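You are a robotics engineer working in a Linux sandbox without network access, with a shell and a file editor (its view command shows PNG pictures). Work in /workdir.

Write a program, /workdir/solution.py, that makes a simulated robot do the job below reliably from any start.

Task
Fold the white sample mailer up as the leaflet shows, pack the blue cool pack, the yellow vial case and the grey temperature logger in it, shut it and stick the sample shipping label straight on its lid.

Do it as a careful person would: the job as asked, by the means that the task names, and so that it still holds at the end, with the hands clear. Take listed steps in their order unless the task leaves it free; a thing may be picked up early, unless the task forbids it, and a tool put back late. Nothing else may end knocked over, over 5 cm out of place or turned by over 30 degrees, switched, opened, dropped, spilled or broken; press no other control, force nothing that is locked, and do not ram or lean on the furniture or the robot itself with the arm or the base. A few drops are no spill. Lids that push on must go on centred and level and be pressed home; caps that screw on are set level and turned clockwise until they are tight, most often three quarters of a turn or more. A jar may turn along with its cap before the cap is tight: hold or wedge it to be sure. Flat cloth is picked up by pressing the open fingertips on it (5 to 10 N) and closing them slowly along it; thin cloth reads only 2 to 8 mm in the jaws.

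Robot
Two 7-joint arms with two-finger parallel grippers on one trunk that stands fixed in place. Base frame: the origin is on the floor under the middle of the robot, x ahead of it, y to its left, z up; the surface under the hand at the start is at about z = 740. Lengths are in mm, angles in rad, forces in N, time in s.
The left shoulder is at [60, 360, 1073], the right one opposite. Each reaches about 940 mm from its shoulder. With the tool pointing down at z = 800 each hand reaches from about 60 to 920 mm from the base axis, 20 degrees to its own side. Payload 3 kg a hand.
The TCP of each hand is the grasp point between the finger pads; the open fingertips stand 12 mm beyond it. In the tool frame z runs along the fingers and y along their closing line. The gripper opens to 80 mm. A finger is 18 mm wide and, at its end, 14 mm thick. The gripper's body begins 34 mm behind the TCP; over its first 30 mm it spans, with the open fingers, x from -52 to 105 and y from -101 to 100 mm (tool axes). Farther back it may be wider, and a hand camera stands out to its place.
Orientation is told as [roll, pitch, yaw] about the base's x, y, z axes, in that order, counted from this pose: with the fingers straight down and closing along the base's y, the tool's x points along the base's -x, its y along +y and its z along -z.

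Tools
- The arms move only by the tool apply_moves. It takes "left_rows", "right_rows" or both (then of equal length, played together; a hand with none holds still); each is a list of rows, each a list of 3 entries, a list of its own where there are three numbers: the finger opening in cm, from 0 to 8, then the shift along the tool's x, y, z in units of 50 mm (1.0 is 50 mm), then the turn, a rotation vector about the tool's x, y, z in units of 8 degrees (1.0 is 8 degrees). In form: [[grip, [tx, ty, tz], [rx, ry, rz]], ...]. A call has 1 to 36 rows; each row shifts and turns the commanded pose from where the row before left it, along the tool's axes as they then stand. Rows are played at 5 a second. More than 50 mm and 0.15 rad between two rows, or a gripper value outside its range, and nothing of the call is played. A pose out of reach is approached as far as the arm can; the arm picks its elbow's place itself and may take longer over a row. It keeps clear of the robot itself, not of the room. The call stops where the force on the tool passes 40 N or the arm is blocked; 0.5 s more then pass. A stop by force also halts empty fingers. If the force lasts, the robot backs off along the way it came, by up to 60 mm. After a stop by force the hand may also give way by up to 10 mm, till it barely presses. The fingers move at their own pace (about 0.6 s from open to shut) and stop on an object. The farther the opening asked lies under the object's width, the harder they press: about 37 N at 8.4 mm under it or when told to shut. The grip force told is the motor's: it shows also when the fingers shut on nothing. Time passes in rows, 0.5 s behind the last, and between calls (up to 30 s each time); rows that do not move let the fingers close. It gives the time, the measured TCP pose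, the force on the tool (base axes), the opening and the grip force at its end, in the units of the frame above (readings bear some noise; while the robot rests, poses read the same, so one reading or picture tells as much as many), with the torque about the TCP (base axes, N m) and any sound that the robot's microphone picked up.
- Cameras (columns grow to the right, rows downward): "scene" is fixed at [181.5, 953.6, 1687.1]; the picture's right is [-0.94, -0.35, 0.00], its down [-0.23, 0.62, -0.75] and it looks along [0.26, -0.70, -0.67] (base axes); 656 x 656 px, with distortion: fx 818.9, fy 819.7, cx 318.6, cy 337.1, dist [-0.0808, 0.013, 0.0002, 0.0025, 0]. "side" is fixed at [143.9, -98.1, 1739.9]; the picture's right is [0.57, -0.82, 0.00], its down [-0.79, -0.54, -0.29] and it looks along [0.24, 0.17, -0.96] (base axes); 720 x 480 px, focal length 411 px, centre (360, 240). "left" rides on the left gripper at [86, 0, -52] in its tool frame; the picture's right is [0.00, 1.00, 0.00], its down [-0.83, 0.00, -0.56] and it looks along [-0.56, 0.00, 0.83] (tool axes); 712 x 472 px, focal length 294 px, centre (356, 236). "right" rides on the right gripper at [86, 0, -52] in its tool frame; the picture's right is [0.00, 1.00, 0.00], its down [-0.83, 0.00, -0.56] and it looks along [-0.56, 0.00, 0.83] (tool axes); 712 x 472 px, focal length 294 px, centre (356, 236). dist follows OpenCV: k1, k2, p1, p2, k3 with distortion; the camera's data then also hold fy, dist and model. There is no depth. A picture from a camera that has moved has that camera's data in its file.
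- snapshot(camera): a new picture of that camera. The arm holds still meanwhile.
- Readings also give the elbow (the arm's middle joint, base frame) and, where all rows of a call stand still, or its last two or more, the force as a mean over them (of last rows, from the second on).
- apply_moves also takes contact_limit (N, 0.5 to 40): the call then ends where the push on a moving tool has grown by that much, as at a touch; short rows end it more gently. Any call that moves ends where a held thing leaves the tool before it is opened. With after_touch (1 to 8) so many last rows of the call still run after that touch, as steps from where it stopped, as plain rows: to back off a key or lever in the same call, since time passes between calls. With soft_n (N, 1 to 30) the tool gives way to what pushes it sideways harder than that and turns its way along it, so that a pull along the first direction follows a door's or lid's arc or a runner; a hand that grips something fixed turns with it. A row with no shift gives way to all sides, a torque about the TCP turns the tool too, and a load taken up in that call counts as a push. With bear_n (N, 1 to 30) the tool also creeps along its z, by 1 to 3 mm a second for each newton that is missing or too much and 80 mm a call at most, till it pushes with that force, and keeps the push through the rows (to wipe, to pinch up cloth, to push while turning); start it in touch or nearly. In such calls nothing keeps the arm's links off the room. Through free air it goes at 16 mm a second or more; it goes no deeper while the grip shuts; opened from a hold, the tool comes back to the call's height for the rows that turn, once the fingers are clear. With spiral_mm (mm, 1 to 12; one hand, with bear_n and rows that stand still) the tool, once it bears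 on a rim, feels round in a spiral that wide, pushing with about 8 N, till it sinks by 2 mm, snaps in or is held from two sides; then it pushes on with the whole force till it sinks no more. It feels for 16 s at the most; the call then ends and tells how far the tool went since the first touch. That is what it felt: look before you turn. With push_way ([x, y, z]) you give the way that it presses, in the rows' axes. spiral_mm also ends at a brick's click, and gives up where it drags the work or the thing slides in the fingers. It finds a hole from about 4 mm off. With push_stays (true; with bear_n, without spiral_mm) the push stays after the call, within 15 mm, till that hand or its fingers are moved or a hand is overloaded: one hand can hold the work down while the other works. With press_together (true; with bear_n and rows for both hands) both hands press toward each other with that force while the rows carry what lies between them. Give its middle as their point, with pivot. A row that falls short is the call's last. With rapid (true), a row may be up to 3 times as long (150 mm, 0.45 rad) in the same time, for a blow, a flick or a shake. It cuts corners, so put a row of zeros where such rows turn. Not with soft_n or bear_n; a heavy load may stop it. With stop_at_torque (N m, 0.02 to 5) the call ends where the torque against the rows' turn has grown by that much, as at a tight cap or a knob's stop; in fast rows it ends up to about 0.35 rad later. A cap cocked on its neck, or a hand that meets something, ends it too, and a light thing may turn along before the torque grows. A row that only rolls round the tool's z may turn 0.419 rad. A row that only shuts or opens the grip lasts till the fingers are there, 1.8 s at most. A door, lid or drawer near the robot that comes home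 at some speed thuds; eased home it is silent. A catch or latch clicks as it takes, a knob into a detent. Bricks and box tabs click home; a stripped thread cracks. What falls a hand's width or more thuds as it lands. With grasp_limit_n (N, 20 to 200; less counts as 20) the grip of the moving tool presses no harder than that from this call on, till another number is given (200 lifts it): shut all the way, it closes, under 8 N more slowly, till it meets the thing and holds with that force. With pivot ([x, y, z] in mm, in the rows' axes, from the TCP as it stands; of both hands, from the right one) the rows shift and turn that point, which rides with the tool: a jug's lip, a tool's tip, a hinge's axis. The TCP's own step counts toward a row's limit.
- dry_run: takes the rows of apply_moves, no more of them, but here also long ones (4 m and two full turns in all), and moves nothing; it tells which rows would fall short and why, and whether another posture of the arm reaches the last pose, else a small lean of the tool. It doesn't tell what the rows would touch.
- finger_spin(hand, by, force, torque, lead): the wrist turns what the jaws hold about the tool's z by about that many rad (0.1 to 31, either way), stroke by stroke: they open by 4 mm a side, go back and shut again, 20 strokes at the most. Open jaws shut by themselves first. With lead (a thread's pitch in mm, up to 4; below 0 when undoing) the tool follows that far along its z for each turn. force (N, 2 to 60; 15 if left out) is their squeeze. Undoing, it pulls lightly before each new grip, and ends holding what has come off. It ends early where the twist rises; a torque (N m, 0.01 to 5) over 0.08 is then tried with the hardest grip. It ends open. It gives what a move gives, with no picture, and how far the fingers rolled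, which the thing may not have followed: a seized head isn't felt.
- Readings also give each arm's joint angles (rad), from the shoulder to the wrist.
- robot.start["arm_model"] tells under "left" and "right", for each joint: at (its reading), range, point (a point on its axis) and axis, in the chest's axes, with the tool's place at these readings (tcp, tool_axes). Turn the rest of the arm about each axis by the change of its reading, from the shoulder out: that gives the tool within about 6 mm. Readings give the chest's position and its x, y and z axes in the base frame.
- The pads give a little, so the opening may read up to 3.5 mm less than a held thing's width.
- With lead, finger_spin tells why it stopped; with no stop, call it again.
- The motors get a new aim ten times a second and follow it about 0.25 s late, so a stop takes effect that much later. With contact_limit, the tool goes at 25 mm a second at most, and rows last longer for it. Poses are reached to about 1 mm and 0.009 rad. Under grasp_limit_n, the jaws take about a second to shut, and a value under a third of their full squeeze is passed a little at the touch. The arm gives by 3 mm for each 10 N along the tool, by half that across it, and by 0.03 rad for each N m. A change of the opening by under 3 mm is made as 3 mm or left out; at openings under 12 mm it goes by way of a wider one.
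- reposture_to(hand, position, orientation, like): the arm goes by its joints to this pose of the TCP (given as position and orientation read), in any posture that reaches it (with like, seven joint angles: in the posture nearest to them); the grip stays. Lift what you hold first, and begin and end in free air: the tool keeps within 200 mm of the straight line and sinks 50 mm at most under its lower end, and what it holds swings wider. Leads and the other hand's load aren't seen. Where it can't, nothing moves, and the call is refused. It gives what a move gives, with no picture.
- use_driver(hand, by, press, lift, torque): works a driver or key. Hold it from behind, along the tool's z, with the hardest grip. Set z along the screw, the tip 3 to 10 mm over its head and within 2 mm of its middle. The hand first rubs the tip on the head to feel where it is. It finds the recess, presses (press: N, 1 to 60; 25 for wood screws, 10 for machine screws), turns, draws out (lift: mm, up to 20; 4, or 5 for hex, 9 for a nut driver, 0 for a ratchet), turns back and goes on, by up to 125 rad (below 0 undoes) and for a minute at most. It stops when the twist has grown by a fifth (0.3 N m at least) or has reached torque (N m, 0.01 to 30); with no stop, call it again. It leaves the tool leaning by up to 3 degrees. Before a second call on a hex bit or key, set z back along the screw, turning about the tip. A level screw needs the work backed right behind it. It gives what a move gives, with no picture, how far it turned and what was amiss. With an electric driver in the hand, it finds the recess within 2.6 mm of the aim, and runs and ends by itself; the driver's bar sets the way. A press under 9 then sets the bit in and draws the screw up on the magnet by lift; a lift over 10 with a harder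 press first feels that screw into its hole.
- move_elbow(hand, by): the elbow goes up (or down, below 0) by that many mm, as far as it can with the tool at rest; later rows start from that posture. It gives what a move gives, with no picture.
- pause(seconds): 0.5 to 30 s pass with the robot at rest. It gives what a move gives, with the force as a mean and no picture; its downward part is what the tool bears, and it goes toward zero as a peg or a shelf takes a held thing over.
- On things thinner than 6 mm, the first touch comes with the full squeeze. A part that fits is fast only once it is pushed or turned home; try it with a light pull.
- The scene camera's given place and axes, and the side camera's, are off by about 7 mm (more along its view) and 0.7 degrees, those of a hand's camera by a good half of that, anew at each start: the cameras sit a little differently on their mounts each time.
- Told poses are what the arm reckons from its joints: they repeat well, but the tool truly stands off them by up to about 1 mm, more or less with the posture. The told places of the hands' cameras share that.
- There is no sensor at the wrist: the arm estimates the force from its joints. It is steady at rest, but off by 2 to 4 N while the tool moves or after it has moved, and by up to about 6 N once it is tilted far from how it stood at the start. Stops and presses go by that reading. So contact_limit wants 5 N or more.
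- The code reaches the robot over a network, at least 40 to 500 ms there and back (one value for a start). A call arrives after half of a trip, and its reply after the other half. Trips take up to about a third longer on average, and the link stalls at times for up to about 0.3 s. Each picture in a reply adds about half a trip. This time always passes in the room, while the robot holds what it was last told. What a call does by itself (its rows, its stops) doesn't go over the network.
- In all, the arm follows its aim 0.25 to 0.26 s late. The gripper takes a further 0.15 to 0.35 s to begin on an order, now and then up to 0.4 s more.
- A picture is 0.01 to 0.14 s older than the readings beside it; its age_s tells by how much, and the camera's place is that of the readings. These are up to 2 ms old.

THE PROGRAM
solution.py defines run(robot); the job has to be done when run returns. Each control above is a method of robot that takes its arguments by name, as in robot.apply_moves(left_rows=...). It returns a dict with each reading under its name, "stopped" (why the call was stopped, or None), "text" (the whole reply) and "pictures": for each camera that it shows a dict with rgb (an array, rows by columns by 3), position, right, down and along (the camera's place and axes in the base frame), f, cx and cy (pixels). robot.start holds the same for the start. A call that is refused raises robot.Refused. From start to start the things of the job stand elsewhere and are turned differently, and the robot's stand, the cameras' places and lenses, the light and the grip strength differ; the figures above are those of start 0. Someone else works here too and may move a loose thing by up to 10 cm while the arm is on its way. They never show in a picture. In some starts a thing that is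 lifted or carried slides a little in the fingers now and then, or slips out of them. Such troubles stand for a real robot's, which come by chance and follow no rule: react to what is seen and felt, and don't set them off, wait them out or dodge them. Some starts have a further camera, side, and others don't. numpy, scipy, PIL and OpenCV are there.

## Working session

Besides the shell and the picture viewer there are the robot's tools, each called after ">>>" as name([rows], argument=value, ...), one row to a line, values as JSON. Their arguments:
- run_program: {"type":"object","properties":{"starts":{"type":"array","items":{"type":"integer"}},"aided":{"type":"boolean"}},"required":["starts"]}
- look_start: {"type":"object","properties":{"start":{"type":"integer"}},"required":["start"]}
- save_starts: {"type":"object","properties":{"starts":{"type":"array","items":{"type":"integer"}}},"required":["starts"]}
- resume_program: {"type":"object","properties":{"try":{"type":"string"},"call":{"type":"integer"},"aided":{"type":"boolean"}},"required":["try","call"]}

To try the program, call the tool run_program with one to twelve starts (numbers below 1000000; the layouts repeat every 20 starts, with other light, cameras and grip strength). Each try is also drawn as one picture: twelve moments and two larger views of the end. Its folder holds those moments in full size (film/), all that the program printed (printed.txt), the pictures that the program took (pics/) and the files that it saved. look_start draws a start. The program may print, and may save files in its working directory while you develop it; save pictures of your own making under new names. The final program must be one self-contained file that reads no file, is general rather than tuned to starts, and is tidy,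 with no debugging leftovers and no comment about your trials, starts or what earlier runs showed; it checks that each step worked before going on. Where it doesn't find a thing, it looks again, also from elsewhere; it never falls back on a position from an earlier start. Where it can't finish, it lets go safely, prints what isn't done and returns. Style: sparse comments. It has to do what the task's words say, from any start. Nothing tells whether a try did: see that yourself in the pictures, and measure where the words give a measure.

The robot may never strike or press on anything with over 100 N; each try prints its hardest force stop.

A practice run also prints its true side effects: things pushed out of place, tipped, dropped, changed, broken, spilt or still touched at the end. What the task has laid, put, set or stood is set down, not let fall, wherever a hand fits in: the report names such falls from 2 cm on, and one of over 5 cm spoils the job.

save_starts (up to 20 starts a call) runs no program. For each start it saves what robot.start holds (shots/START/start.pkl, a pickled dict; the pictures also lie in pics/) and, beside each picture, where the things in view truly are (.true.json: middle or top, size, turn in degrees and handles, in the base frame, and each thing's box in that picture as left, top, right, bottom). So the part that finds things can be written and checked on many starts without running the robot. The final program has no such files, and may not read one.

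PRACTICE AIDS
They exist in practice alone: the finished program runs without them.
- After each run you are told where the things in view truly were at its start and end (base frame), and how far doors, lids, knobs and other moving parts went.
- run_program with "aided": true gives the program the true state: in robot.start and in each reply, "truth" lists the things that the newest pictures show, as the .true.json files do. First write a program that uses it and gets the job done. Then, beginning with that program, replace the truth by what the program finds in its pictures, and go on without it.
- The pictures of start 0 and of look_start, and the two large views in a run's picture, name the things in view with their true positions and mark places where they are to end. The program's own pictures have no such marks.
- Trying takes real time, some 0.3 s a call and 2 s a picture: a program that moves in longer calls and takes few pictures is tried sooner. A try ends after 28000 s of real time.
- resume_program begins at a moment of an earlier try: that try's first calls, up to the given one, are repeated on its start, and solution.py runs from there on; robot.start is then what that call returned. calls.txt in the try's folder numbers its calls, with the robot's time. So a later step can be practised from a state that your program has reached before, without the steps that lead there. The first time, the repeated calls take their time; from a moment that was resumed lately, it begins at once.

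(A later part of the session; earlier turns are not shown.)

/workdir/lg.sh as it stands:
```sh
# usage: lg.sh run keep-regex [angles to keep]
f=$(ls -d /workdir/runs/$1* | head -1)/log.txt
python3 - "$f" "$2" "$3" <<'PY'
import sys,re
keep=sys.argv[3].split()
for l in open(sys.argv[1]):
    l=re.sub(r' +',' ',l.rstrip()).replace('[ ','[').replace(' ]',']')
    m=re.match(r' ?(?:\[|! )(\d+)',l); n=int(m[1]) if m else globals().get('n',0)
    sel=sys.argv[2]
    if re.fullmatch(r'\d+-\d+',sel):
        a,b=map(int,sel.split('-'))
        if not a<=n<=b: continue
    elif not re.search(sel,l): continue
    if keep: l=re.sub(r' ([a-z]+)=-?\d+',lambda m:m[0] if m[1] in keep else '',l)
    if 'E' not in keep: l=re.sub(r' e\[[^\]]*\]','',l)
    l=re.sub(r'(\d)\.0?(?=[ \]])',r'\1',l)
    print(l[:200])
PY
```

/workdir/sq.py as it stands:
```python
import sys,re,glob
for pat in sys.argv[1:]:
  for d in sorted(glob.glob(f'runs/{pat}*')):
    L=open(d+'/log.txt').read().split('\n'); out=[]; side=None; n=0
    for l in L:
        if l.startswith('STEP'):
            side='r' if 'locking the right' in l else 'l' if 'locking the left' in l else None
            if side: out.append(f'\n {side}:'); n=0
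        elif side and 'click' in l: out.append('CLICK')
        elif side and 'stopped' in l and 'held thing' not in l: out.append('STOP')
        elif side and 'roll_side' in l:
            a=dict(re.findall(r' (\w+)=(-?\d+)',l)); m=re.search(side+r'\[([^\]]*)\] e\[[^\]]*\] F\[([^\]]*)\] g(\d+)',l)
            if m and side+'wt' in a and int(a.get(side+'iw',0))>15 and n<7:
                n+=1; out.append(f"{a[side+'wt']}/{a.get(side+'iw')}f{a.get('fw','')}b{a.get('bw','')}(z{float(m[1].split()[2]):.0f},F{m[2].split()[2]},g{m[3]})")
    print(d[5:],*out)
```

```bash
cd /workdir; python3 sq.py 095 104 | cut -c1-260; grep -n "MAILER\b" -A45 src/sight.py | sed -n 1,75p
```

```text
095_start120 
 r: 52/88fb(z47,F2,g80) 70/74fb(z46,F2,g30) 76/73fb(z32,F2,g36) 80/80fb(z33,F0,g25) 70/110fb(z35,F1,g9) 71/109fb(z34,F12,g9) 71/109fb(z34,F25,g9) STOP CLICK 
 l: 58/84f90b(z46,F3,g80) 68/76f90b(z45,F0,g32) 76/74f90b(z30,F2,g36) 79/83f90b(z32,F-1,g24) 77/103f90b(z33,F0,g9) 77/103f90b(z32,F12,g9) 77/103f90b(z32,F27,g9) CLICK
095_start122 
 r: 58/85fb(z46,F4,g80) 70/72fb(z46,F1,g32) 77/73fb(z31,F2,g36) 80/82fb(z33,F0,g24) 70/110fb(z34,F0,g9) 70/110fb(z34,F14,g9) 71/109fb(z34,F28,g9) CLICK 
 l: 46/93f90b(z47,F4,g80) 66/76f90b(z46,F0,g32) 74/74f90b(z31,F3,g36) 78/84f90b(z33,F2,g24) 73/107f90b(z34,F0,g9) 73/107f90b(z34,F15,g9) 74/107f90b(z34,F28,g9) CLICK
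095_start123 
 r: 76/67fb(z45,F3,g80) 80/63fb(z44,F1,g32) 87/63fb(z30,F1,g36) 91/71fb(z31,F-3,g24) 69/111fb(z34,F-1,g9) 69/111fb(z34,F16,g9) 70/110fb(z33,F29,g9) STOP STOP STOP STOP
095_start124 
 r: 36/101fb(z50,F2,g80) 66/78fb(z47,F-1,g32) 71/79fb(z31,F0,g36) 78/86fb(z32,F-2,g25) 75/105fb(z34,F-3,g9) 76/104fb(z32,F8,g9) 76/104fb(z32,F20,g9) CLICK 
 l: 43/95f90b(z48,F3,g80) 64/76f90b(z47,F0,g32) 73/76f90b(z32,F2,g36) 77/84f90b(z33,F-1,g24) 70/110f90b(z35,F-2,g9) 70/110f90b(z35,F15,g9) 73/108f90b(z34,F27,g9) CLICK
095_start126 
 r: 66/78fb(z45,F2,g80) 72/72fb(z44,F1,g32) 79/71fb(z30,F0,g36) 83/78fb(z32,F-1,g24) 69/111fb(z33,F-1,g9) 69/111fb(z33,F13,g9) CLICK 81/100fb(z30,F22,g9)
095_start127 
 r: 77/68fb(z45,F3,g80) 80/64fb(z45,F4,g32) 79/71fb(z30,F4,g36) 80/85fb(z31,F1,g23) 69/111fb(z33,F0,g9) 69/111fb(z32,F15,g9) 70/110fb(z32,F28,g9) CLICK 
 l: 73/69f90b(z46,F3,g80) 78/66f90b(z46,F1,g30) 86/63f90b(z31,F1,g36) 90/72f90b(z32,F-1,g23) 70/111f90b(z34,F-1,g9) 69/111f90b(z34,F19,g9) 72/108f90b(z34,F33,g9) CLICK
095_start131 
 r: STOP STOP STOP STOP STOP STOP
095_start132 
 r: 75/67fb(z46,F-1,g80) 80/63fb(z46,F-1,g32) 85/64fb(z32,F0,g36) 92/70fb(z33,F0,g24) 71/109fb(z35,F-2,g9) 71/109fb(z35,F13,g9) CLICK 80/100fb(z34,F24,g9) 
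 l: 57/86f90b(z46,F1,g80) 69/75f90b(z46,F-1,g30) 76/73f90b(z31,F0,g36) 79/82f90b(z33,F-1,g24) 69/111f90b(z34,F-2,g9) 69/111f90b(z34,F16,g9) CLICK 81/100f90b(z32,F27,g9) STOP
095_start135 
 r: 66/79fb(z45,F2,g80) 72/75fb(z45,F1,g30) 76/75fb(z30,F2,g36) 81/82fb(z32,F1,g24) 73/107fb(z33,F0,g9) 73/107fb(z33,F16,g9) 76/105fb(z32,F27,g9) CLICK 
 l: 56/87f90b(z45,F1,g80) 70/76f90b(z45,F0,g30) 75/74f90b(z31,F1,g36) 79/84f90b(z32,F-1,g23) 72/108f90b(z33,F-4,g9) 72/108f90b(z33,F14,g9) 74/106f90b(z33,F26,g9) CLICK
095_start136 
 r: 67/76fb(z46,F1,g80) 74/71fb(z46,F0,g30) 80/70fb(z31,F2,g36) 85/79fb(z33,F-1,g24) 74/106fb(z34,F0,g9) 74/106fb(z34,F15,g9) 74/106fb(z33,F29,g9) CLICK 
 l: 53/88f90b(z47,F0,g80) 68/76f90b(z46,F0,g32) 75/75f90b(z31,F0,g36) 80/82f90b(z33,F0,g24) 75/105f90b(z34,F0,g9) 75/105f90b(z34,F10,g9) 75/105f90b(z34,F27,g9) CLICK
095_start137 
 r: 73/70fb(z46,F1,g80) 80/64fb(z46,F-1,g32) 84/65fb(z32,F1,g36) 90/72fb(z33,F0,g23) 70/111fb(z35,F-1,g9) 69/111fb(z35,F14,g9) 70/110fb(z35,F27,g9) CLICK 
 l: 57/87f90b(z45,F2,g80) 69/76f90b(z45,F2,g30) 74/76f90b(z31,F2,g36) 80/83f90b(z32,F-2,g23) 70/110f90b(z34,F-4,g9) 70/110f90b(z34,F12,g9) 71/109f90b(z33,F26,g9) CLICK
095_start139 
 r: 79/66fb(z45,F3,g80) 81/64fb(z45,F3,g32) 87/64fb(z30,F4,g36) 89/73fb(z32,F0,g25) 74/106fb(z34,F2,g9) 74/106fb(z33,F19,g9) CLICK 80/100fb(z32,F30,g9) 
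 l: 76/67f90b(z45,F2,g80) 81/62f90b(z45,F2,g32) 86/64f90b(z30,F4,g36) 91/71f90b(z32,F-1,g24) 70/110f90b(z34,F-1,g9) 70/110f90b(z34,F16,g9) CLICK 80/101f90b(z32,F30,g9)
104_start140 
 r: 99/42fb(z46,F2,g80) 99/44fb(z45,F-1,g32) 99/50fb(z31,F0,g36) 98/60fb(z29,F9,g26) 70/110fb(z31,F10,g9) 70/110fb(z31,F20,g9) CLICK 80/100fb(z30,F24,g9) 
 l: 99/42f90b(z45,F4,g80) 98/44f90b(z45,F2,g32) 98/51f90b(z30,F4,g36) 99/60f90b(z28,F10,g26) 71/109f90b(z29,F13,g9) 72/108f90b(z29,F23,g9) CLICK 82/98f90b(z28,F26,g9)
104_start141 
 r: 99/42fb(z46,F2,g80) 98/45fb(z45,F2,g32) 98/51fb(z30,F2,g36) 99/59fb(z28,F7,g27) 70/110fb(z29,F12,g9) 70/110fb(z29,F22,g9) 78/102fb(z28,F26,g9) CLICK 
 l: 99/41f90b(z47,F4,g80) 98/44f90b(z46,F3,g32) 98/51f90b(z31,F3,g36) 99/59f90b(z29,F7,g27) 71/109f90b(z30,F11,g9) 73/107f90b(z30,F20,g9) CLICK 80/100f90b(z29,F26,g9)
104_start142 
 r: 98/40fb(z46,F6,g80) 98/41fb(z46,F4,g32) 98/49fb(z31,F3,g36) 99/60fb(z29,F13,g25) 76/104fb(z30,F11,g9) 76/104fb(z30,F23,g9) CLICK 81/99fb(z28,F28,g9) 
 l: 99/42f90b(z45,F2,g80) 98/43f90b(z46,F3,g32) 98/51f90b(z30,F3,g36) 99/59f90b(z28,F8,g27) 72/108f90b(z29,F8,g9) 72/108f90b(z29,F21,g9) CLICK 80/100f90b(z28,F27,g9) STOP
104_start143 
 r: 99/43fb(z46,F3,g80) 98/45fb(z46,F2,g32) 98/51fb(z31,F3,g36) 94/67fb(z27,F6,g27) 71/104fb(z29,F8,g13) 70/110fb(z29,F22,g9) CLICK 80/100fb(z28,F26,g9) 
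 l: 99/43f90b(z46,F4,g80) 98/44f90b(z46,F2,g32) 98/51f90b(z31,F3,g36) 99/60f90b(z29,F11,g25) 73/107f90b(z30,F11,g9) 73/107f89b(z30,F23,g9) CLICK 83/98f90b(z27,F26,g9)
104_start146 
 r: STOP STOP STOP STOP STOP STOP STOP
104_start149 
 r: STOP STOP STOP STOP STOP STOP
104_start151 
 r: 99/39fb(z46,F3,g80) 99/40fb(z46,F1,g32) 99/48fb(z31,F2,g36) 99/59fb(z28,F-1,g26) 71/109fb(z30,F9,g9) 71/109fb(z30,F21,g9) CLICK 83/98fb(z27,F21,g9) 
 l: 99/41f90b(z46,F3,g80) 98/44f90b(z45,F-1,g32) 98/50f90b(z30,F3,g36) 99/60f90b(z27,F4,g27) 70/107f90b(z29,F13,g11) 72/108f90b(z29,F23,g9) CLICK 82/98f90b(z28,F27,g9)
104_start152 
 r: 98/40fb(z48,F3,g80) 98/44fb(z47,F1,g32) 98/50fb(z32,F2,g36) 99/60fb(z30,F8,g25) 80/88fb(z31,F8,g18) 80/89fb(z31,F19,g18) 78/91fb(z31,F26,g17) STOP STOP STOP
104_start153 
 r: 98/40fb(z48,F2,g80) 98/42fb(z47,F-1,g32) 98/51fb(z32,F1,g36) 99/59fb(z29,F4,g26) 74/107fb(z31,F10,g9) 74/106fb(z31,F20,g9) CLICK 81/99fb(z29,F24,g9) 
 l: 99/40f90b(z46,F4,g80) 98/43f90b(z45,F2,g31) 98/50f90b(z30,F3,g37) 99/59f90b(z29,F0,g26) 70/110f90b(z30,F12,g9) 71/109f90b(z30,F24,g9) CLICK 82/98f90b(z28,F25,g9)
104_start156 
 r: 99/38fb(z47,F4,g80) 98/41fb(z46,F4,g32) 98/49fb(z31,F2,g36) 99/59fb(z29,F8,g26) 72/108fb(z30,F9,g9) 75/105fb(z29,F21,g9) CLICK 80/100fb(z29,F27,g10) 
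 l: 99/40f90b(z47,F4,g80) 98/41f90b(z46,F1,g32) 98/50f90b(z31,F2,g37) 99/59f90b(z28,F7,g26) 70/110f90b(z30,F9,g9) 73/108f90b(z29,F20,g9) CLICK 81/100f90b(z28,F24,g10)
104_start158 
 r: 99/41fb(z45,F2,g80) 98/43fb(z45,F3,g32) 98/51fb(z29,F2,g36) 90/69fb(z28,F2,g26) 94/68fb(z27,F1,g26) 84/82fb(z27,F2,g20) 83/84fb(z28,F14,g20) STOP STOP STOP
104_start159 
 r: STOP STOP STOP STOP STOP STOP
```

```bash
cd /workdir; python3 sq.py 096 097 098 099 100 101 102 103 | cut -c1-300; ls runs | tail -60 | tr '\n' ' '; for r in 096 097 098 099 100 101 102 103; do ls runs/$r*/ | head -8 | tr '\n' ' '; echo; done
```

```text
096_start123 
 r: 99/41fb(z46,F4,g80) 98/43fb(z45,F-1,g32) 98/50fb(z31,F1,g36) 85/79fb(z32,F0,g20) 90/73fb(z30,F2,g24) 75/105fb(z31,F5,g9) 76/105fb(z31,F19,g9) CLICK
097_start119 
 r: 99/43fb(z45,F1,g79) 98/42fb(z46,F1,g32) 98/51fb(z31,F3,g36) 98/62fb(z30,F2,g24) 73/107fb(z32,F7,g9) 73/107fb(z32,F22,g9) 74/106fb(z32,F32,g9) STOP CLICK
098_start123 
 r: 99/41fb(z47,F3,g80) 98/42fb(z46,F0,g31) 98/50fb(z32,F1,g36) 99/59fb(z29,F5,g26) 73/107fb(z30,F10,g9) 73/107fb(z30,F22,g9) 74/106fb(z30,F29,g9) CLICK
099_start119 
 r: 98/42fb(z46,F3,g79) 98/42fb(z46,F3,g32) 98/50fb(z31,F2,g36) 99/59fb(z28,F6,g26) 74/106fb(z29,F8,g9) 74/106fb(z29,F18,g9) 74/106fb(z29,F28,g9) CLICK
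100_start123 
 r: 29/22fb89(z123,F2,g80) 44/60fb(z46,F-1,g80) 36/58fb(z52,F12,g41) STOP 39/61fb(z49,F2,g41) STOP 36/70fb(z43,F6,g41) 30/92fb91(z28,F1,g35) 29/93fb91(z28,F15,g35) STOP STOP
101_start119 
 r: 99/42fb(z46,F1,g79) 99/42fb(z46,F1,g32) 99/50fb(z30,F4,g36) 99/60fb(z27,F5,g26) 75/96fb(z28,F7,g16) 74/97fb(z28,F20,g16) 74/98fb(z28,F31,g16) STOP STOP STOP STOP STOP STOP STOP STOP STOP STOP
102_start123 
 r: 99/42fb(z46,F2,g80) 98/42fb(z46,F0,g32) 98/50fb(z31,F1,g36) 98/61fb(z29,F5,g25) 76/104fb(z30,F6,g9) 76/104fb(z30,F17,g9) CLICK 81/100fb(z28,F21,g9)
103_start119 
 r: 70/72fb(z46,F3,g80) 66/77fb(z47,F3,g32) 67/82fb(z31,F2,g36) 72/89fb(z29,F5,g24) 76/104fb(z28,F3,g9) 76/104fb(z28,F16,g9) 77/103fb(z28,F23,g9) CLICK
084_start100 084_start101 084_start102 084_start103 085_start103 086_start103 087_start103 088_start103 089_start103 090_start101 091_start101 092_start104 092_start105 092_start106 092_start107 093_start104 094_start108 094_start109 094_start110 094_start111 094_start112 094_start113 094_start114 094_start115 094_start116 094_start117 094_start118 094_start119 095_start120 095_start122 095_start123 095_start124 095_start126 095_start127 095_start131 095_start132 095_start135 095_start136 095_start137 095_start139 096_start123 097_start119 098_start123 099_start119 100_start123 101_start119 102_start123 103_start119 104_start140 104_start141 104_start142 104_start143 104_start146 104_start149 104_start151 104_start152 104_start153 104_start156 104_start158 104_start159 calls.txt film film.png log.txt pics printed.txt shot0240.pkl shot0241.pkl 
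calls.txt film film.png log.txt pics printed.txt shot0284.pkl shot0285.pkl 
calls.txt film film.png log.txt pics printed.txt shot0244.pkl shot0245.pkl 
calls.txt film film.png log.txt pics printed.txt shot0284.pkl shot0285.pkl 
calls.txt film film.png log.txt pics printed.txt shot0252.pkl shot0253.pkl 
calls.txt film film.png log.txt pics printed.txt shot0288.pkl shot0289.pkl 
calls.txt film film.png log.txt pics printed.txt shot0239.pkl shot0240.pkl 
calls.txt film film.png log.txt pics printed.txt shot0279.pkl shot0280.pkl 
```

```bash
cd /workdir; python3 sq.py 08 090 091 092 093 094 | grep -v "^0.*_start[0-9]* *$" | cut -c1-230 | grep -B1 -E "STOP|g(1[5-9]|2[0-2])\)" | head -50; sed -n 1,75p src/sight.py
```

```text
 r: 100/42fb(z46,F4,g80) 99/44fb(z45,F4,g32) 98/51fb(z31,F3,g36) 98/62fb(z32,F0,g25) 71/109fb(z34,F0,g9) 71/109fb(z33,F13,g9) 78/102fb(z32,F25,g9) CLICK 
 l: 99/39f90b(z47,F3,g80) 98/43f90b(z46,F2,g30) 98/48f90b(z32,F1,g36) 92/71f90b(z33,F1,g21) 86/77f90b(z32,F2,g21) 70/110f90b(z34,F2,g9) 71/109f90b(z34,F19,g9) CLICK
 r: 98/38fb(z47,F5,g80) 99/39fb(z46,F2,g32) 99/48fb(z31,F2,g36) 98/61fb(z32,F0,g24) 70/110fb(z35,F2,g9) 70/110fb(z35,F19,g9) 71/110fb(z35,F33,g9) STOP CLICK 
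--
 l: 99/41f90b(z46,F2,g80) 98/42f90b(z46,F0,g32) 98/50f90b(z30,F1,g36) 98/63f90b(z32,F0,g24) 98/62f90b(z32,F2,g24) 71/109f90b(z34,F3,g9) 72/108f90b(z34,F18,g9) CLICK
 r: 71/69fb(z47,F3,g80) 68/74fb(z46,F1,g32) 69/80fb(z32,F2,g36) 68/94fb(z33,F-1,g24) 69/111fb(z35,F0,g9) 69/111fb(z33,F11,g9) 69/111fb(z33,F24,g9) STOP
 r: 83/58fb(z46,F3,g80) 84/59fb(z46,F3,g32) 83/66fb(z31,F1,g36) 83/78fb(z32,F-2,g24) 83/78fb(z32,F-1,g24) 69/111fb(z34,F-1,g9) 69/111fb(z33,F12,g9) STOP STOP STOP STOP
--
 l: 98/42f90b(z46,F4,g80) 98/44f90b(z45,F1,g30) 98/50f90b(z30,F0,g36) 98/61f90b(z32,F-2,g24) 70/110f90b(z34,F2,g9) 70/110f90b(z34,F19,g9) 70/110f90b(z34,F32,g9) CLICK
 r: 99/42fb(z46,F2,g80) 98/44fb(z46,F2,g32) 98/51fb(z31,F2,g36) 93/69fb(z33,F1,g22) 92/70fb(z32,F1,g24) 71/109fb(z34,F-1,g9) 71/109fb(z34,F16,g9) CLICK 
 l: 99/42f90b(z46,F5,g80) 98/44f90b(z45,F2,g32) 98/50f90b(z30,F2,g36) 88/76f90b(z33,F1,g20) 92/68f90b(z32,F0,g24) 70/110f90b(z34,F5,g9) 71/109f90b(z34,F22,g9) CLICK
--
 l: 99/42f90b(z46,F4,g80) 98/43f90b(z46,F0,g32) 98/51f90b(z31,F1,g36) 87/74f90b(z33,F0,g24) 89/73f90b(z32,F2,g24) 70/110f90b(z34,F1,g9) 70/110f90b(z33,F17,g9) CLICK
 r: 99/43fb(z45,F3,g80) 98/46fb(z44,F3,g31) 98/52fb(z29,F1,g37) 86/79fb(z32,F1,g21) 86/76fb(z32,F-1,g24) 69/111fb(z34,F-1,g9) 69/111fb(z34,F17,g9) CLICK 
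--
 l: 99/42f90b(z46,F2,g80) 98/42f90b(z45,F1,g32) 98/50f90b(z31,F2,g36) 98/62f90b(z32,F-1,g24) 71/109f90b(z34,F-2,g9) 71/109f90b(z34,F16,g9) 72/108f90b(z34,F28,g9) CLICK
 r: 100/40fb(z46,F2,g80) 99/42fb(z46,F1,g32) 99/50fb(z30,F1,g36) 98/62fb(z32,F-1,g24) 98/62fb(z32,F-1,g24) 70/111fb(z34,F-1,g9) 69/111fb(z33,F14,g9) STOP CLICK 
 l: STOP STOP STOP STOP STOP STOP 99/43f90b(z47,F3,g80) 98/45f90b(z45,F2,g32) 98/52f90b(z30,F1,g36) 84/80f90b(z32,F-2,g24) 86/78f90b(z33,F-1,g24) 70/110f90b(z34,F-2,g9) 70/110f90b(z33,F12,g9) STOP CLICK
 r: 70/75fb(z46,F3,g80) 67/79fb(z45,F3,g32) 65/86fb(z30,F3,g36) 66/99fb(z32,F1,g22) 66/114fb(z33,F0,g9) 67/113fb(z32,F11,g9) 67/113fb(z32,F25,g9) STOP
 r: 99/42fb(z46,F3,g80) 98/44fb(z46,F1,g32) 98/51fb(z31,F2,g36) 98/62fb(z32,F0,g25) 98/62fb(z32,F1,g25) 73/107fb(z35,F3,g9) 75/105fb(z34,F18,g9) CLICK 
 l: 99/40f90b(z47,F4,g80) 98/40f90b(z46,F1,g32) 98/49f90b(z31,F3,g36) 91/72f90b(z33,F2,g21) 71/109f90b(z34,F3,g9) 76/104f90b(z34,F19,g9) CLICK 81/100f90b(z30,F24,g9)
 r: 99/42fb(z46,F2,g80) 98/44fb(z45,F2,g32) 98/51fb(z31,F1,g36) 98/63fb(z33,F-1,g24) 98/63fb(z32,F-1,g24) 70/110fb(z33,F-2,g9) 70/110fb(z33,F12,g9) STOP CLICK 
 l: 99/42f90b(z45,F2,g80) 98/44f90b(z44,F1,g32) 98/51f90b(z30,F2,g36) 98/62f90b(z30,F-2,g25) 71/110f90b(z34,F2,g9) 71/110f90b(z34,F18,g9) 72/108f90b(z33,F31,g9) CLICK
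 r: 99/39fb(z47,F2,g80) 98/41fb(z47,F2,g32) 98/49fb(z32,F3,g36) 98/63fb(z33,F-1,g24) 98/62fb(z33,F1,g24) STOP 71/109fb(z36,F0,g9) 71/109fb(z36,F20,g9) CLICK 
 l: STOP STOP STOP STOP STOP STOP STOP STOP
 r: STOP STOP 99/41fb(z46,F2,g80) 98/44fb(z46,F1,g32) 98/51fb(z31,F1,g36) 98/62fb(z32,F-1,g24) 71/109fb(z34,F-2,g9) 72/109fb(z33,F14,g9) 72/108fb(z33,F28,g9) CLICK 
 l: 99/39f90b(z47,F4,g80) 98/41f90b(z46,F2,g32) 98/49f90b(z31,F0,g36) 98/62f90b(z32,F0,g24) 98/62f90b(z32,F0,g24) 71/109f90b(z35,F2,g9) 71/109f90b(z35,F19,g9) STOP CLICK
 r: 99/40fb(z46,F4,g80) 98/43fb(z45,F3,g32) 98/50fb(z30,F4,g36) 97/64fb(z31,F1,g24) 96/65fb(z32,F1,g24) 74/106fb(z34,F1,g9) 74/106fb(z34,F17,g9) CLICK 
 l: STOP STOP 99/44f90b(z45,F4,g80) 98/44f90b(z44,F4,g32) 98/51f90b(z29,F5,g36) 82/80f90b(z32,F2,g24) 72/108f90b(z33,F0,g9) 72/108f90b(z33,F15,g9) 73/107f90b(z33,F29,g9) CLICK
--
 l: 99/42f90b(z45,F1,g80) 98/44f90b(z44,F1,g32) 98/51f90b(z29,F1,g36) 98/62f90b(z31,F-2,g24) 70/110f90b(z34,F-3,g9) 70/110f90b(z34,F15,g9) CLICK 81/100f90b(z32,F23,g10)
 r: 71/73fb(z45,F2,g80) 66/82fb(z44,F1,g30) 64/88fb(z30,F1,g36) 64/101fb(z31,F1,g24) 64/116fb(z33,F-2,g9) 64/116fb(z31,F11,g9) 64/116fb(z31,F26,g9) STOP


BRIGHT, WARM = vec(1, 1, 1) / 3, vec(1, -0.7, -0.3)
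BLUE, YELLOW, GREEN = vec(-1, 0, 1), vec(0.5, 0.5, -1), vec(-1.2, 2, -0.8)


def placed(points, pose):
    return np.asarray(points) @ rot(Z, pose[2]).T + vec(pose[0], pose[1], TABLE)


def spot(state):
    return state['x'], state['y'], state['yaw']


def outline(u, v, z):
    return vec(*[(u[i], v[j], z) for i, j in ((0, 0), (1, 0), (1, 1), (0, 1), (0, 0))])


def grid(us, vs, z):
    return np.stack(np.meshgrid(us, vs, [z]), -1)[:, :, 0]


def along(line, step):
    """Evenly spread spots on a polyline, each with the line's direction there."""
    spots, ways = [], []
    for a, b in zip(line, line[1:]):
        n = max(1, int(np.linalg.norm(b - a) / step))
        spots += [a + (b - a) * (k + 0.5) / n for k in range(n)]
        ways += [unit(b - a)] * n
    return vec(*spots), vec(*ways)


class View:
    """A hand camera's picture, as the logarithm of its colours, with the fingers masked."""

    def __init__(self, picture, hand, opening, mount):
        self.hand, self.picture, self.mount = hand, picture, mount
        self.log = np.log(cv2.GaussianBlur(picture['rgb'].astype('f4'), (0, 0), 0.8) + 6)
        self.f, self.middle = picture['f'], vec(picture['cx'], picture['cy']) - 0.5
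        self.clear = np.zeros(self.log.shape[:2], 'u1')
        self.clear[3:-3, 3:-3] = 1
        to_camera = vec((0, 1, 0), (-0.83, 0, -0.56), (-0.56, 0, 0.83))
        for s in (-1, 1):
            finger = vec(*[(x, s * (opening / 2 + y), z) for x in (-16, 16) for y, z in ((-7, 19), (20, 19), (-7, -45), (38, -45), (34, -20))])
            p = (finger - vec(86, 0, -52)) @ to_camera.T
            cv2.fillConvexPoly(self.clear, cv2.convexHull((self.middle + self.f * p[:, :2] / p[:, 2:]).astype('i4')), 0)

    def camera(self):
        axes, mount = vec(*[self.picture[k] for k in ('right', 'down', 'along')]), self.mount[self.hand]
        return self.picture['position'] + mount[:3] @ axes, Rotation.from_rotvec(np.radians(mount[3:])).as_matrix() @ axes

    def project(self, points):
        eye, axes = self.camera()
        p = (points - eye) @ axes.T
        return self.middle + self.f * p[..., :2] / np.maximum(p[..., 2:], 1)

    def trace(self, points, ways):
        """Where edge spots fall in the picture, and the unit normals there that point off their face."""
        p = self.project(points)
        t = self.project(points + ways) - p
        return p, t[..., ::-1] * (-1, 1) / (np.linalg.norm(t, axis=-1, keepdims=True) + 1e-9)

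    def sample(self, image, p):
        flat = np.clip(p, -9, 9999).astype('f4').reshape(-1, p.shape[-2], 2)
        return cv2.remap(image, flat, None, cv2.INTER_LINEAR).reshape(p.shape[:-1] + image.shape[2:])

    def step(self, p, normal, reach):
        """The colour inside less the colour outside, or zero where the picture doesn't show both."""
        inside, outside = p - reach * normal, p + reach * normal
        seen = self.sample(self.clear, inside) * self.sample(self.clear, outside)
        return (self.sample(self.log, inside) - self.sample(self.log, outside)) * seen[..., None], seen

    def ink(self, grid):
        """The share of a grid of spots, a millimetre apart, that shows fine dark print."""
        p = self.project(grid)
```

```bash
cd /workdir; grep -n "class Mailer" -A62 src/sight.py; grep -n "HINGE_U" src/core.py src/sight.py | head -3
```

```text
161:class Mailer:
162-    """The mailer as panels on creases; a state gives its place and each crease's angle."""
163-
164-    def __init__(self):
165-        self.panels = mailer_panels()
166-        self.names = list(self.panels)
167-        lift = lambda line: np.column_stack([line, np.full(len(line), CARD)])
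168-        self.crease = {n: lift(crease) for n, (parent, crease, _) in self.panels.items() if parent}
169-        self.hull, rows = {}, []
170-        for k, (name, (parent, _, cuts)) in enumerate(self.panels.items()):
171-            lines = [(lift(cut), -1) for cut in cuts]
172-            lines += [(line, self.names.index(n)) for n, line in self.crease.items() if name in (n, self.panels[n][0])]
173-            outline = np.vstack([line for line, _ in lines])
174-            self.hull[name] = lift(cv2.convexHull(outline[:, :2].astype('f4'))[:, 0])
175-            for line, joint in lines:
176-                spots, ways = along(line, 7)
177-                ways *= np.sign(np.cross(spots - outline.mean(0), ways)[:, 2:])
178-                rows.append((np.full(len(spots), k), np.full(len(spots), joint), spots, ways))
179-        self.part, self.joint, self.spots, self.ways = map(np.concatenate, zip(*rows))
180-
181-    def frames(self, state):
182-        turn, shift = [rot(Z, state['yaw'])], [vec(state['x'], state['y'], TABLE)]
183-        for name, (a, b) in self.crease.items():
184-            parent, fold = self.names.index(self.panels[name][0]), rot(b - a, state[name])
185-            shift.append(shift[parent] + turn[parent] @ (a - fold @ a))
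186-            turn.append(turn[parent] @ fold)
187-        return vec(*turn), vec(*shift)
188-
189-    def world(self, state, edges):
190-        turn, shift = self.frames(state)
191-        return np.einsum('nij,nj->ni', turn[edges.part], edges.spots) + shift[edges.part], np.einsum('nij,nj->ni', turn[edges.part], edges.ways)
192-
193-    def depth(self, state, eye, points):
194-        """For each point and panel, how far behind the point the sight line meets the panel."""
195-        behind = []
196-        for hull, turn, shift in zip(self.hull.values(), *self.frames(state)):
197-            start, ray = (eye - shift) @ turn, (points - eye) @ turn
198-            t = (CARD - start[2]) / (ray[:, 2] + 1e-9)
199-            hit = (start + t[:, None] * ray)[:, None] - hull
200-            inside = (np.cross(np.roll(hull, -1, 0) - hull, hit)[..., 2] > 0).all(1) & (t > 0)
201-            behind.append(np.where(inside, (t - 1) * np.linalg.norm(ray, axis=1), np.inf))
202-        return vec(*behind).T
203-
204-    def edges(self, state, view):
205-        eye = view.camera()[0]
206-        turn, shift = self.frames(state)
207-        ray = np.einsum('kj,kji->ki', eye - shift, turn)[self.part] - self.spots
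208-        ray /= np.linalg.norm(ray, axis=1, keepdims=True)
209-        face, out, cut = np.sign(ray[:, 2:]), np.cross(self.ways, Z), self.joint < 0
210-        fold = np.where(cut, 0, vec(0, *[state[n] for n in self.crease])[self.joint])
211-        mitre = CARD * np.tan(np.radians(np.clip(fold, -90, 90) / 2))[:, None] * out
212-        core = cut & ((ray * out).sum(1) > 0.35)
213-        near = Edges(self.part, self.spots + face * (CARD * Z - mitre), face * self.ways, core[:, None] * BRIGHT * 3, ~core * 4.0)
214-        far = Edges(self.part, self.spots - face * CARD * Z, -face * self.ways, core[:, None] * BRIGHT * 3, 0.0 * core)
215-        edges = Edges(*map(np.concatenate, zip(near.only(cut | (np.abs(fold) > 25)), far.only(core))))
216-        points, ways = self.world(state, edges)
217-        side = np.cross(ways, eye - points)
218-        side /= np.linalg.norm(side, axis=1, keepdims=True)
219-        own = np.arange(len(self.names)) == edges.part[:, None]
220-        inner, outer = self.depth(state, eye, points - 2 * side), self.depth(state, eye, points + 4 * side)
221-        walled = [k for k, name in enumerate(self.names) if 'ear' in name and state[name.split()[0] + ' inner'] > 60]
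222-        hidden = ((np.minimum(inner, outer) < -4) & ~own).any(1) | np.isin(edges.part, walled)
223-        rim = np.isinf(outer).all(1) & np.isfinite(inner).any(1)
src/core.py:22:HINGE_V, HINGE_U, EAR_U, CARD = 56.5, 93.3, 90.5, 1.5
src/sight.py:149:        panels[h + ' wall'] = panel('base', HINGE_U, -HINGE_V, HINGE_V, *[[(HINGE_U, t * 57.5), (151.3, t * 57.5)] for t in (-1, 1)])
```

```bash
cd /workdir; cat src/core.py
```

```text
import re
from functools import partial
from itertools import count, islice, product
from typing import Callable, NamedTuple

import cv2
import numpy as np
from scipy.ndimage import maximum_filter
from scipy.optimize import least_squares
from scipy.spatial.distance import cdist
from scipy.spatial.transform import Rotation

HANDS = ('left', 'right')
X, Y, Z = np.eye(3)
DOWN = np.diag([-1.0, 1.0, -1.0])
TABLE = 740.0
TIP = 12.3
FREE_AIR = 280
LEEWAY = np.array([0.5, 0.5, 0.5, 0.35, 0.5, 0.8, 0.45])
SIDE = {'right': 1, 'left': -1}
OTHER = {'right': 'left', 'left': 'right'}
HINGE_V, HINGE_U, EAR_U, CARD = 56.5, 93.3, 90.5, 1.5


class Trouble(Exception):
    """A step went wrong in a way that another try may mend."""


class GiveUp(Exception):
    """The job can't be finished."""


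def vec(*a):
    return np.array(a, float)


def unit(v):
    return np.asarray(v, float) / np.linalg.norm(v)


def rot(axis, deg):
    return Rotation.from_rotvec(unit(axis) * np.radians(deg)).as_matrix()


def sin(deg):
    return np.sin(np.radians(deg))


def cos(deg):
    return np.cos(np.radians(deg))


def wrap(deg, period=360):
    return (deg + period / 2) % period - period / 2


def span(a, b, step):
    return np.linspace(a, b, int(np.ceil(abs(b - a) / step)) + 1)


def tool(heading, lean=0, toward=0):
    """Fingers down, the camera toward `heading`, the wrist leaning by `lean` toward `toward`."""
    return rot([-sin(toward), cos(toward), 0], lean) @ rot(Z, heading - 180) @ DOWN


def sided(hand, heading, lean=0, toward=0):
    """A tool orientation told for the right hand, mirrored for the left."""
    return tool(heading, lean, toward) if hand == 'right' else tool(180 - heading, lean, 180 - toward)


def split(R, hand):
    """A tool orientation as lean vector and heading, the heading kept inside the wrist's range."""
    up = -R[:, 2]
    axis = np.cross(Z, up)
    lean = axis * np.arctan2(np.linalg.norm(axis), up[2]) / max(np.linalg.norm(axis), 1e-9)
    x = Rotation.from_rotvec(-lean).apply(R[:, 0])
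    middle = 105 if hand == 'left' else 255
    return np.append(lean, middle + wrap(np.degrees(np.arctan2(x[1], x[0])) - middle))


def join(s):
    return Rotation.from_rotvec(s[:3]).as_matrix() @ tool(s[3])


def at(point, R, grip, x=0, y=0):
    """The pose that puts the spot (x, y) of the fingertips' end face on `point`."""
    return vec(*point) - R @ vec(x, y, TIP), R, grip


def foot(point, R, grip):
    """The pose with the fingertips' middle over `point` and their lowest corner at its height."""
    drop = 9 * abs(R[2, 0]) + (grip / 2 + 14) * abs(R[2, 1])
    return at(vec(*point) + drop * Z, R, grip)


def against(point, normal, R, grip=0, finger=None, overlap=0):
    """The pose in which the fingertips, or the one farthest along `finger`, touch a panel's face at `point`."""
    n = R.T @ normal
    half, y = (grip / 2 + 14, 0) if finger is None else (7, np.sign(R[:, 1] @ finger) * (grip / 2 + 7))
    return at(point + normal * (CARD + 9 * abs(n[0]) + half * abs(n[1]) + overlap * max(0, n[2])), R, grip, y=y)


def turned(pose, pivot, axis, deg, shift=(0, 0, 0)):
    Q = rot(axis, deg)
    return pivot + Q @ (pose[0] - pivot) + shift, Q @ pose[1], pose[2]


def moved(pose, *by):
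    return pose[0] + by, pose[1], pose[2]


def raised(pose, by):
    return moved(pose, 0, 0, by)


def lifted(pose, height):
    return raised(pose, max(0, height - pose[0][2]))


def gripping(pose, grip):
    return pose[0], pose[1], grip


def apart(a, b):
    return np.linalg.norm(a[0] - b[0]) + 70 * np.linalg.norm(a[1] - b[1])


class Arms:
    """Moves the hands through poses (position, orientation, opening) given in a work frame on the table."""

    def __init__(self, robot):
        self.robot, self.read = robot, robot.start
        self.clicks, self.holder, self.pushes, self.trails = 0, None, {}, {h: [] for h in HANDS}
        self.frame(0, 0, 0)
        self.aim = {h: self.measured(h) for h in HANDS}
        self.grip = {h: self.opening(h) for h in HANDS}

    def measured(self, hand):
        R = Rotation.from_euler('xyz', self.read[hand + '_orientation']).as_matrix() @ DOWN
        return vec(*self.read[hand + '_position']), R

    def opening(self, hand):
        return self.read[hand + '_opening']

    def sync(self, hand):
        self.aim[hand] = self.measured(hand)

    def miss(self, hand):
        return apart(self.aim[hand], self.measured(hand))

    def frame(self, x, y, yaw):
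        self.origin, self.axes, self.yaw = vec(x, y, TABLE), rot(Z, yaw), yaw

    def local(self, p):
        return (np.asarray(p) - self.origin) @ self.axes

    def pose(self, hand):
        p, R = self.aim[hand]
        return self.local(p), self.axes.T @ R, self.grip[hand]

    def steps(self, paths, speed, turn):
        last = {h: self.aim[h] for h in paths}
        out = {h: [] for h in paths}
        for k in range(max(map(len, paths.values()))):
            legs, n = {}, 1
            for h, path in paths.items():
                p, R, grip = path[min(k, len(path) - 1)]
                p, R = self.origin + self.axes @ p, self.axes @ R
                a, b = split(last[h][1], h), split(R, h)
                if abs(wrap(b[3] - a[3])) < 15:
                    b[3] = a[3] + wrap(b[3] - a[3])
                angle = np.degrees(np.linalg.norm(b[:3] - a[:3])) + abs(b[3] - a[3])
                n = max(n, int(np.ceil(5 * max(np.linalg.norm(p - last[h][0]) / speed, angle / turn) - 0.02)))
                legs[h] = last[h][0], p, a, b, grip
                last[h] = p, R
            for h, (p0, p, a, b, grip) in legs.items():
                out[h] += [(p0 + (p - p0) * t, join(a + (b - a) * t), grip) for t in np.arange(1, n + 1) / n]
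        return out

    @staticmethod
    def rows(aim, steps):
        """The rows that lead from `aim` through the steps, and the aim that they leave."""
        (p, R), rows = aim, []
        for q, Q, grip in steps:
            shift, twist = R.T @ (q - p) / 50, Rotation.from_matrix(R.T @ Q).as_rotvec() / np.radians(8)
            shift, twist = shift / max(1, np.linalg.norm(shift) / 0.999), twist / max(1, np.linalg.norm(twist) / 1.07)
            rows.append([float(np.clip(grip / 10, 0, 8)), list(shift), list(twist)])
            p, R = p + R @ shift * 50, R @ Rotation.from_rotvec(twist * np.radians(8)).as_matrix()
        return rows, (p, R)

    def reaches(self, hand, path):
        (p, R), rows = self.aim[hand], []
        for q, Q, _ in self.steps({hand: path}, 600, 100)[hand]:
            rows.append([8.0, list(R.T @ (q - p) / 50), list(Rotation.from_matrix(R.T @ Q).as_rotvec() / np.radians(8))])
            p, R = q, Q
        return 'short by' not in self.robot.dry_run(**{hand + '_rows': rows})['text']

    def go(self, *paths, **options):
        why = self.attempt(*paths, **options)
        if why:
            raise Trouble(why)

    def stroke(self, *paths, **options):
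        """A folding move, which is of use even if the arm falls short of its end."""
        why = self.attempt(*paths, **options)
        if why and 'out of reach' not in why:
            raise Trouble(why)

    def attempt(self, paths, speed=200, turn=40, wait=0, loaded=False, **options):
        """Plays each hand's poses in step and returns why that stopped early, if it did."""
        paths = {h: [p] if isinstance(p, tuple) else p for h, p in paths.items()}
        steps = {h: s + s[-1:] * wait for h, s in self.steps(paths, speed, turn).items()}
        self.pushes = {h: n for h, n in self.pushes.items() if h not in paths}
        while any(steps.values()):
            rows = {}
            for h in paths:
                rows[h + '_rows'], self.aim[h] = self.rows(self.aim[h], steps[h][:36])
                self.grip[h] = rows[h + '_rows'][-1][0] * 10
            self.read = self.robot.apply_moves(**rows, **options)
            self.clicks += str(self.read.get('heard') or '').count('click')
            why, short = self.read['stopped'], re.search(r'out of reach.*', self.read['text'])
            if short and not why and max(map(self.miss, paths)) > 12:
                why = short[0]
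            row = re.search(r'row (\d+)', why or '')
            played = int(row[1]) if row else 36
            for h in paths:
                self.remember(h, steps[h][:played], speed >= 100)
                steps[h] = steps[h][played:]
                if why or short or 'bear_n' in options:
                    self.sync(h)
            for h in HANDS:
                if self.read['stopped'] and h not in paths:
                    self.restore(h, why)
            if why and (loaded or 'left the tool' not in why):
                return why

    def bring(self, hand, path, least, *pace):
        """Moves what a hand grips; if that slips out, the hand is not to go back down on it."""
        why = 'left the tool' if self.opening(hand) < least else self.attempt({hand: [gripping(pose, 0) for pose in path]}, *pace, loaded=True)
        if 'left the tool' in (why or '') or self.opening(hand) < least:
            self.trails[hand].clear()
            why = 'the load slipped out of the fingers'
        if why:
            raise Trouble(why)

    def dwell(self, seconds):
        self.read = self.robot.pause(seconds=seconds)

    def restore(self, hand, why):
        """A stop makes the idle hand slack too; it takes up its place or its push again."""
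        pose = self.pose(hand)
        self.sync(hand)
        if hand in self.pushes:
            self.bear(hand, self.pushes[hand])
        elif f'{hand} hand' not in why and np.linalg.norm(pose[0] - self.pose(hand)[0]) > 2:
            self.attempt({hand: pose}, 15)

    def remember(self, hand, steps, free):
        """Keeps the way by which a hand came down from free air, without its loops."""
        trail = self.trails[hand]
        for p, R, grip in steps:
            near = [k for k, (q, Q, _) in enumerate(trail) if apart((p, R), (q, Q)) < 8]
            if free and p[2] > TABLE + 135:
                trail[:] = [(p, R, grip)]
            elif near:
                q, Q, before = trail[near[0]]
                trail[near[0]:] = [(q, Q, max(grip, before))]
            else:
                trail.append((p, R, grip))

    def back_out(self, hand):
        for p, R, grip in self.trails[hand][::-1]:
            pose = self.local(p), self.axes.T @ R, max(grip, self.grip[hand])
            self.stroke({hand: pose}, 60, wait=3 * (grip > self.grip[hand] + 8))

    def wound(self, hand):
        shoulder, _, upper, _, fore, bend, _ = self.read[hand + '_joint angles']
        return abs(shoulder) > 1.5 or max(abs(upper), abs(fore)) > 1.25 or bend < -0.1

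    def pose_at(self, hand, angles):
        model, R, p = self.robot.start['arm_model'][hand], np.eye(3), np.zeros(3)
        for axis, point, angle in zip(model['axis'], model['point'], angles - model['at']):
            point, turn = R @ point + p, rot(R @ axis, np.degrees(angle))
            R, p = turn @ R, turn @ (p - point) + point
        return self.local(R @ model['tcp'] + p + self.robot.start['chest position']), self.axes.T @ R @ np.transpose(model['tool_axes']), self.grip[hand]

    def postures(self, hand, pose):
        """Joint angles for a pose, those with the elbow up, the wrist bent and leeway in the joints first."""
        def error(q):
            p, R, _ = self.pose_at(hand, q)
            return np.r_[(p - pose[0]) / 10, 10 * (R - pose[1]).ravel(), 0.4 * q[2], 2 * np.maximum(0, LEEWAY - np.minimum(q - low, high - q))]

        (low, high), found = np.transpose(self.robot.start['arm_model'][hand]['range']), []
        seeds = [(0.5, 0.2, 0, 2.4, fore, 0.5, roll) for fore in (-2, 0, 2) for roll in (-2.5, 0.5)]
        for fit in sorted((least_squares(error, seed, bounds=(low, high), max_nfev=30) for seed in seeds), key=lambda fit: fit.cost):
            if np.abs(fit.fun[:12]).max() < 0.5 and all(np.abs(fit.x - q).max() > 0.8 for q in found):
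                found.append(fit.x)
        return found[:3]

    def repose(self, hand, pose, like):
        orientation = Rotation.from_matrix(self.axes @ pose[1] @ DOWN).as_euler('xyz')
        try:
            self.read = self.robot.reposture_to(hand=hand, position=list(self.origin + self.axes @ pose[0]), orientation=list(orientation), like=list(like))
        except self.robot.Refused:
            return False
        self.sync(hand)
        self.trails[hand].clear()
        return True

    def swing(self, hand, pose, like):
        """Goes to a pose by the joints; while that is refused, in short stages with the wrist well bent."""
        for _ in range(7):
            if self.repose(hand, pose, like):
                return True
            now = vec(*self.read[hand + '_joint angles'])
            stage = now + (now[5] > 0.4) * (like - now) / max(1, np.abs(like - now).max() / 1.2)
            stage[5] = max(stage[5], 0.75)
            way = [lifted(self.pose_at(hand, now + (stage - now) * t), FREE_AIR) for t in span(0, 1, 0.1)]
            if not self.repose(hand, way[-1], stage):
                self.attempt({hand: way})
        return False

    def fly(self, hand, *path):
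        """Swings to free air above a path's first pose, in a posture that suits the path, and sinks to it."""
        self.attempt({hand: lifted(self.pose(hand), FREE_AIR)})
        above = lifted(path[0], FREE_AIR)
        for like in self.postures(hand, min(path, key=lambda pose: pose[0][2])):
            if self.swing(hand, above, like) and self.reaches(hand, path):
                break
        self.go({hand: [above, path[0]]})

    def bear(self, hand, newtons):
        """Pushes down where the hand stands, and goes on pushing till it is moved."""
        pose = self.pose(hand)
        self.go({hand: pose}, wait=8, bear_n=newtons, push_way=list(-pose[1][2]), push_stays=True)
        self.pushes[hand] = newtons

    def press(self, hand, newtons):
        """Sinks a hand that nearly touches till it pushes down with about that force."""
        for _ in range(5):
            lack = newtons - self.read[hand + '_force'][2]
            if abs(lack) < 2.5:
                break
            self.go({hand: raised(self.pose(hand), -np.clip(lack / 2.8, -4, 5))}, 10, wait=2)

    def ease(self, hand, rise=24):
        self.go({hand: raised(self.pose(hand), rise)}, 25)
        self.sync(hand)
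        self.holder = None
```

```bash
cd /workdir; sed -n 128,160p src/sight.py; ls runs/104_start146/ runs/104_start146/film | tr '\n' ' ' | cut -c1-900; ./lg.sh 104_start146 "222-226" "E bw fw rlw l row rwt riw rbe rfe lbe lfe"
```

```text
ITEMS = {'cool pack': Solid(((-40.5, 40.5), (-24, 24), (0, 17)), 2 * BLUE, patch=(45, BLUE)),
         'vial case': Solid(((-35.5, 35.5), (-22.5, 22.5), (0, 18)), 2 * YELLOW, patch=(45, YELLOW)),
         'logger': Solid(((-32.5, 32.5), (-17.5, 17.5), (0, 16)), -3 * BRIGHT, [(outline((-26, 7), (-3, 11.5), 16), 2 * BRIGHT)], (12, GREEN))}
FEEDER = Solid(((-58, 58), (-12, 99), (0, 75)), -2 * BRIGHT, [(outline((-35, 35), (-40, 40), 75), 3 * BRIGHT)], (55, BRIGHT))
LABEL = Sheet(marks=[(outline((-35, 35), (-40, 40), 0), 5 * BRIGHT)])
LEAFLET = Solid(marks=[(vec((-210, 75, 150), (-210, 0, 2), (210, 0, 2), (210, 75, 150)), 9 * WARM + BRIGHT)])
BENCH = Solid(marks=[(vec((-480, 0, 0), (480, 0, 0)), vec(-1, 0, 3))])


def mailer_panels():
    """Each panel's parent, the two ends of its crease and its cut edges, on the flat blank."""
    panels = {'base': (None, None, []),
              'front': ('base', [(EAR_U, -HINGE_V), (-EAR_U, -HINGE_V)], [[(s * 11, -113.5), (s * EAR_U, -113.5)] for s in (-1, 1)]),
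              'back': ('base', [(-EAR_U, HINGE_V), (EAR_U, HINGE_V)], []),
              'lid': ('back', [(-82, 114.4), (82, 114.4)], []),
              'tuck': ('lid', [(-77, 224.1), (77, 224.1)], [[(s * u, v) for u, v in TUCK] for s in (-1, 1)])}
    for h, s in SIDE.items():
        def panel(parent, u, v0, v1, *cuts):
            return parent, [(s * u, v) for v in sorted((v0, v1))[::-s]], [[(s * a, b) for a, b in cut] for cut in cuts]
        for wall, t in (('front', -1), ('back', 1)):
            panels[f'{h} {wall} ear'] = panel(wall, EAR_U, t * 59.5, t * 112, [(u, t * v) for u, v in EAR])
        panels[h + ' wall'] = panel('base', HINGE_U, -HINGE_V, HINGE_V, *[[(HINGE_U, t * 57.5), (151.3, t * 57.5)] for t in (-1, 1)])
        panels[h + ' top'] = panel(h + ' wall', 151.3, -54, 54)
        panels[h + ' inner'] = panel(h + ' top', 158.2, -53.5, 53.5, [(158.2, -53.5), (213.3, -50.5), (213.3, 50.5), (158.2, 53.5)])
        panels[h + ' wing'] = panel('lid', 82, 116, 217, WING)
    return panels


EAR = [(EAR_U, 59.5), (142, 59.5), (142, 96), (117, 112), (EAR_U, 112)]
WING = [(82, 116), (100, 124), (115, 140), (131, 165), (131, 200), (82, 217)]
TUCK = [(77, 224.1), (77, 255), (71, 269.5), (57, 275.5), (0, 275.5)]


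runs/104_start146/: calls.txt film film.png log.txt pics printed.txt shot0002.pkl shot0003.pkl shot0005.pkl shot0007.pkl shot0009.pkl shot0012.pkl shot0014.pkl shot0016.pkl shot0023.pkl shot0036.pkl shot0049.pkl shot0058.pkl shot0059.pkl shot0061.pkl shot0062.pkl shot0070.pkl shot0071.pkl shot0073.pkl shot0096.pkl shot0097.pkl shot0103.pkl shot0123.pkl shot0124.pkl shot0126.pkl shot0138.pkl shot0139.pkl shot0145.pkl shot0166.pkl shot0167.pkl shot0173.pkl shot0194.pkl shot0195.pkl shot0201.pkl shot0215.pkl shot0216.pkl shot0255.pkl shot0256.pkl shot0284.pkl shot0285.pkl shot0313.pkl shot0314.pkl shot0344.pkl shot0345.pkl solution.py states.pkl  runs/104_start146/film: 00_0s.png 01_29s.png 02_69s.png 03_94s.png 04_121s.png 05_152s.png 06_228s.png 07_293s.png 08_377s.png 09_470s.png 10_656s.png 11_756s.png 
[222 roll_side:1189] l[-91.2 0.1 64.1] e[0.1 -0 -0.1] F[-3 -1 15] g43 r[256.5 -7.8 136.5] e[0.2 0.2 1.6] F[0 0 0] g14 | box [-0.5 -0.1 1] y0.1 t0 bw=92 fw=89 lbe=88 lfe=80 riw=1
[223 roll_side:1191] l[-91 -0.8 64.3] e[0.4 -0.9 0.1] F[-4 -1 13] g44 r[235.3 -8.7 44.5] e[-0.9 -0.7 -0.4] F[0 0 1] g14 | box [-0.5 -0.1 1] y0.1 t0 bw=92 fw=88 lbe=88 lfe=80 riw=1 rwt=1
[224 roll_side:1192] l[-99.6 2.4 64.1] e[-8.3 2.2 -0.1] F[-19 2 14] g44 r[124.5 -8.9 123.8] e[8.7 -0.9 0.5] F[25 -4 4] g9 | box [-19.5 -0.1 5] y-0.9 t2 bw=92 lbe=118 lfe=102 riw=9 row=61 rwt=9
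[225 roll_side:1193] l[-100.9 2.5 64] e[-9.6 2.4 -0.2] F[-23 2 14] g44 r[156.6 -8.7 122.9] e[5.8 -0.7 -0.4] F[18 -3 2] g75 | box [-21.5 -0 5] y-0.9 t2 bw=92 fw=90 lbe=120 lfe=105 riw=11 rlw=1 rwt=11
[226 roll_side:1194] l[-91.2 -0.6 63.6] e[0.2 -0.7 -0.6] F[-6 -2 15] g44 r[104.6 -8.7 45.3] e[-0.3 -0.7 0] F[-1 -1 1] g80 | box [-14.8 -4.4 1] y-0.9 t0 lbe=121 lfe=105 rbe=86 rfe=86 riw=-1 row=21 rwt=
```

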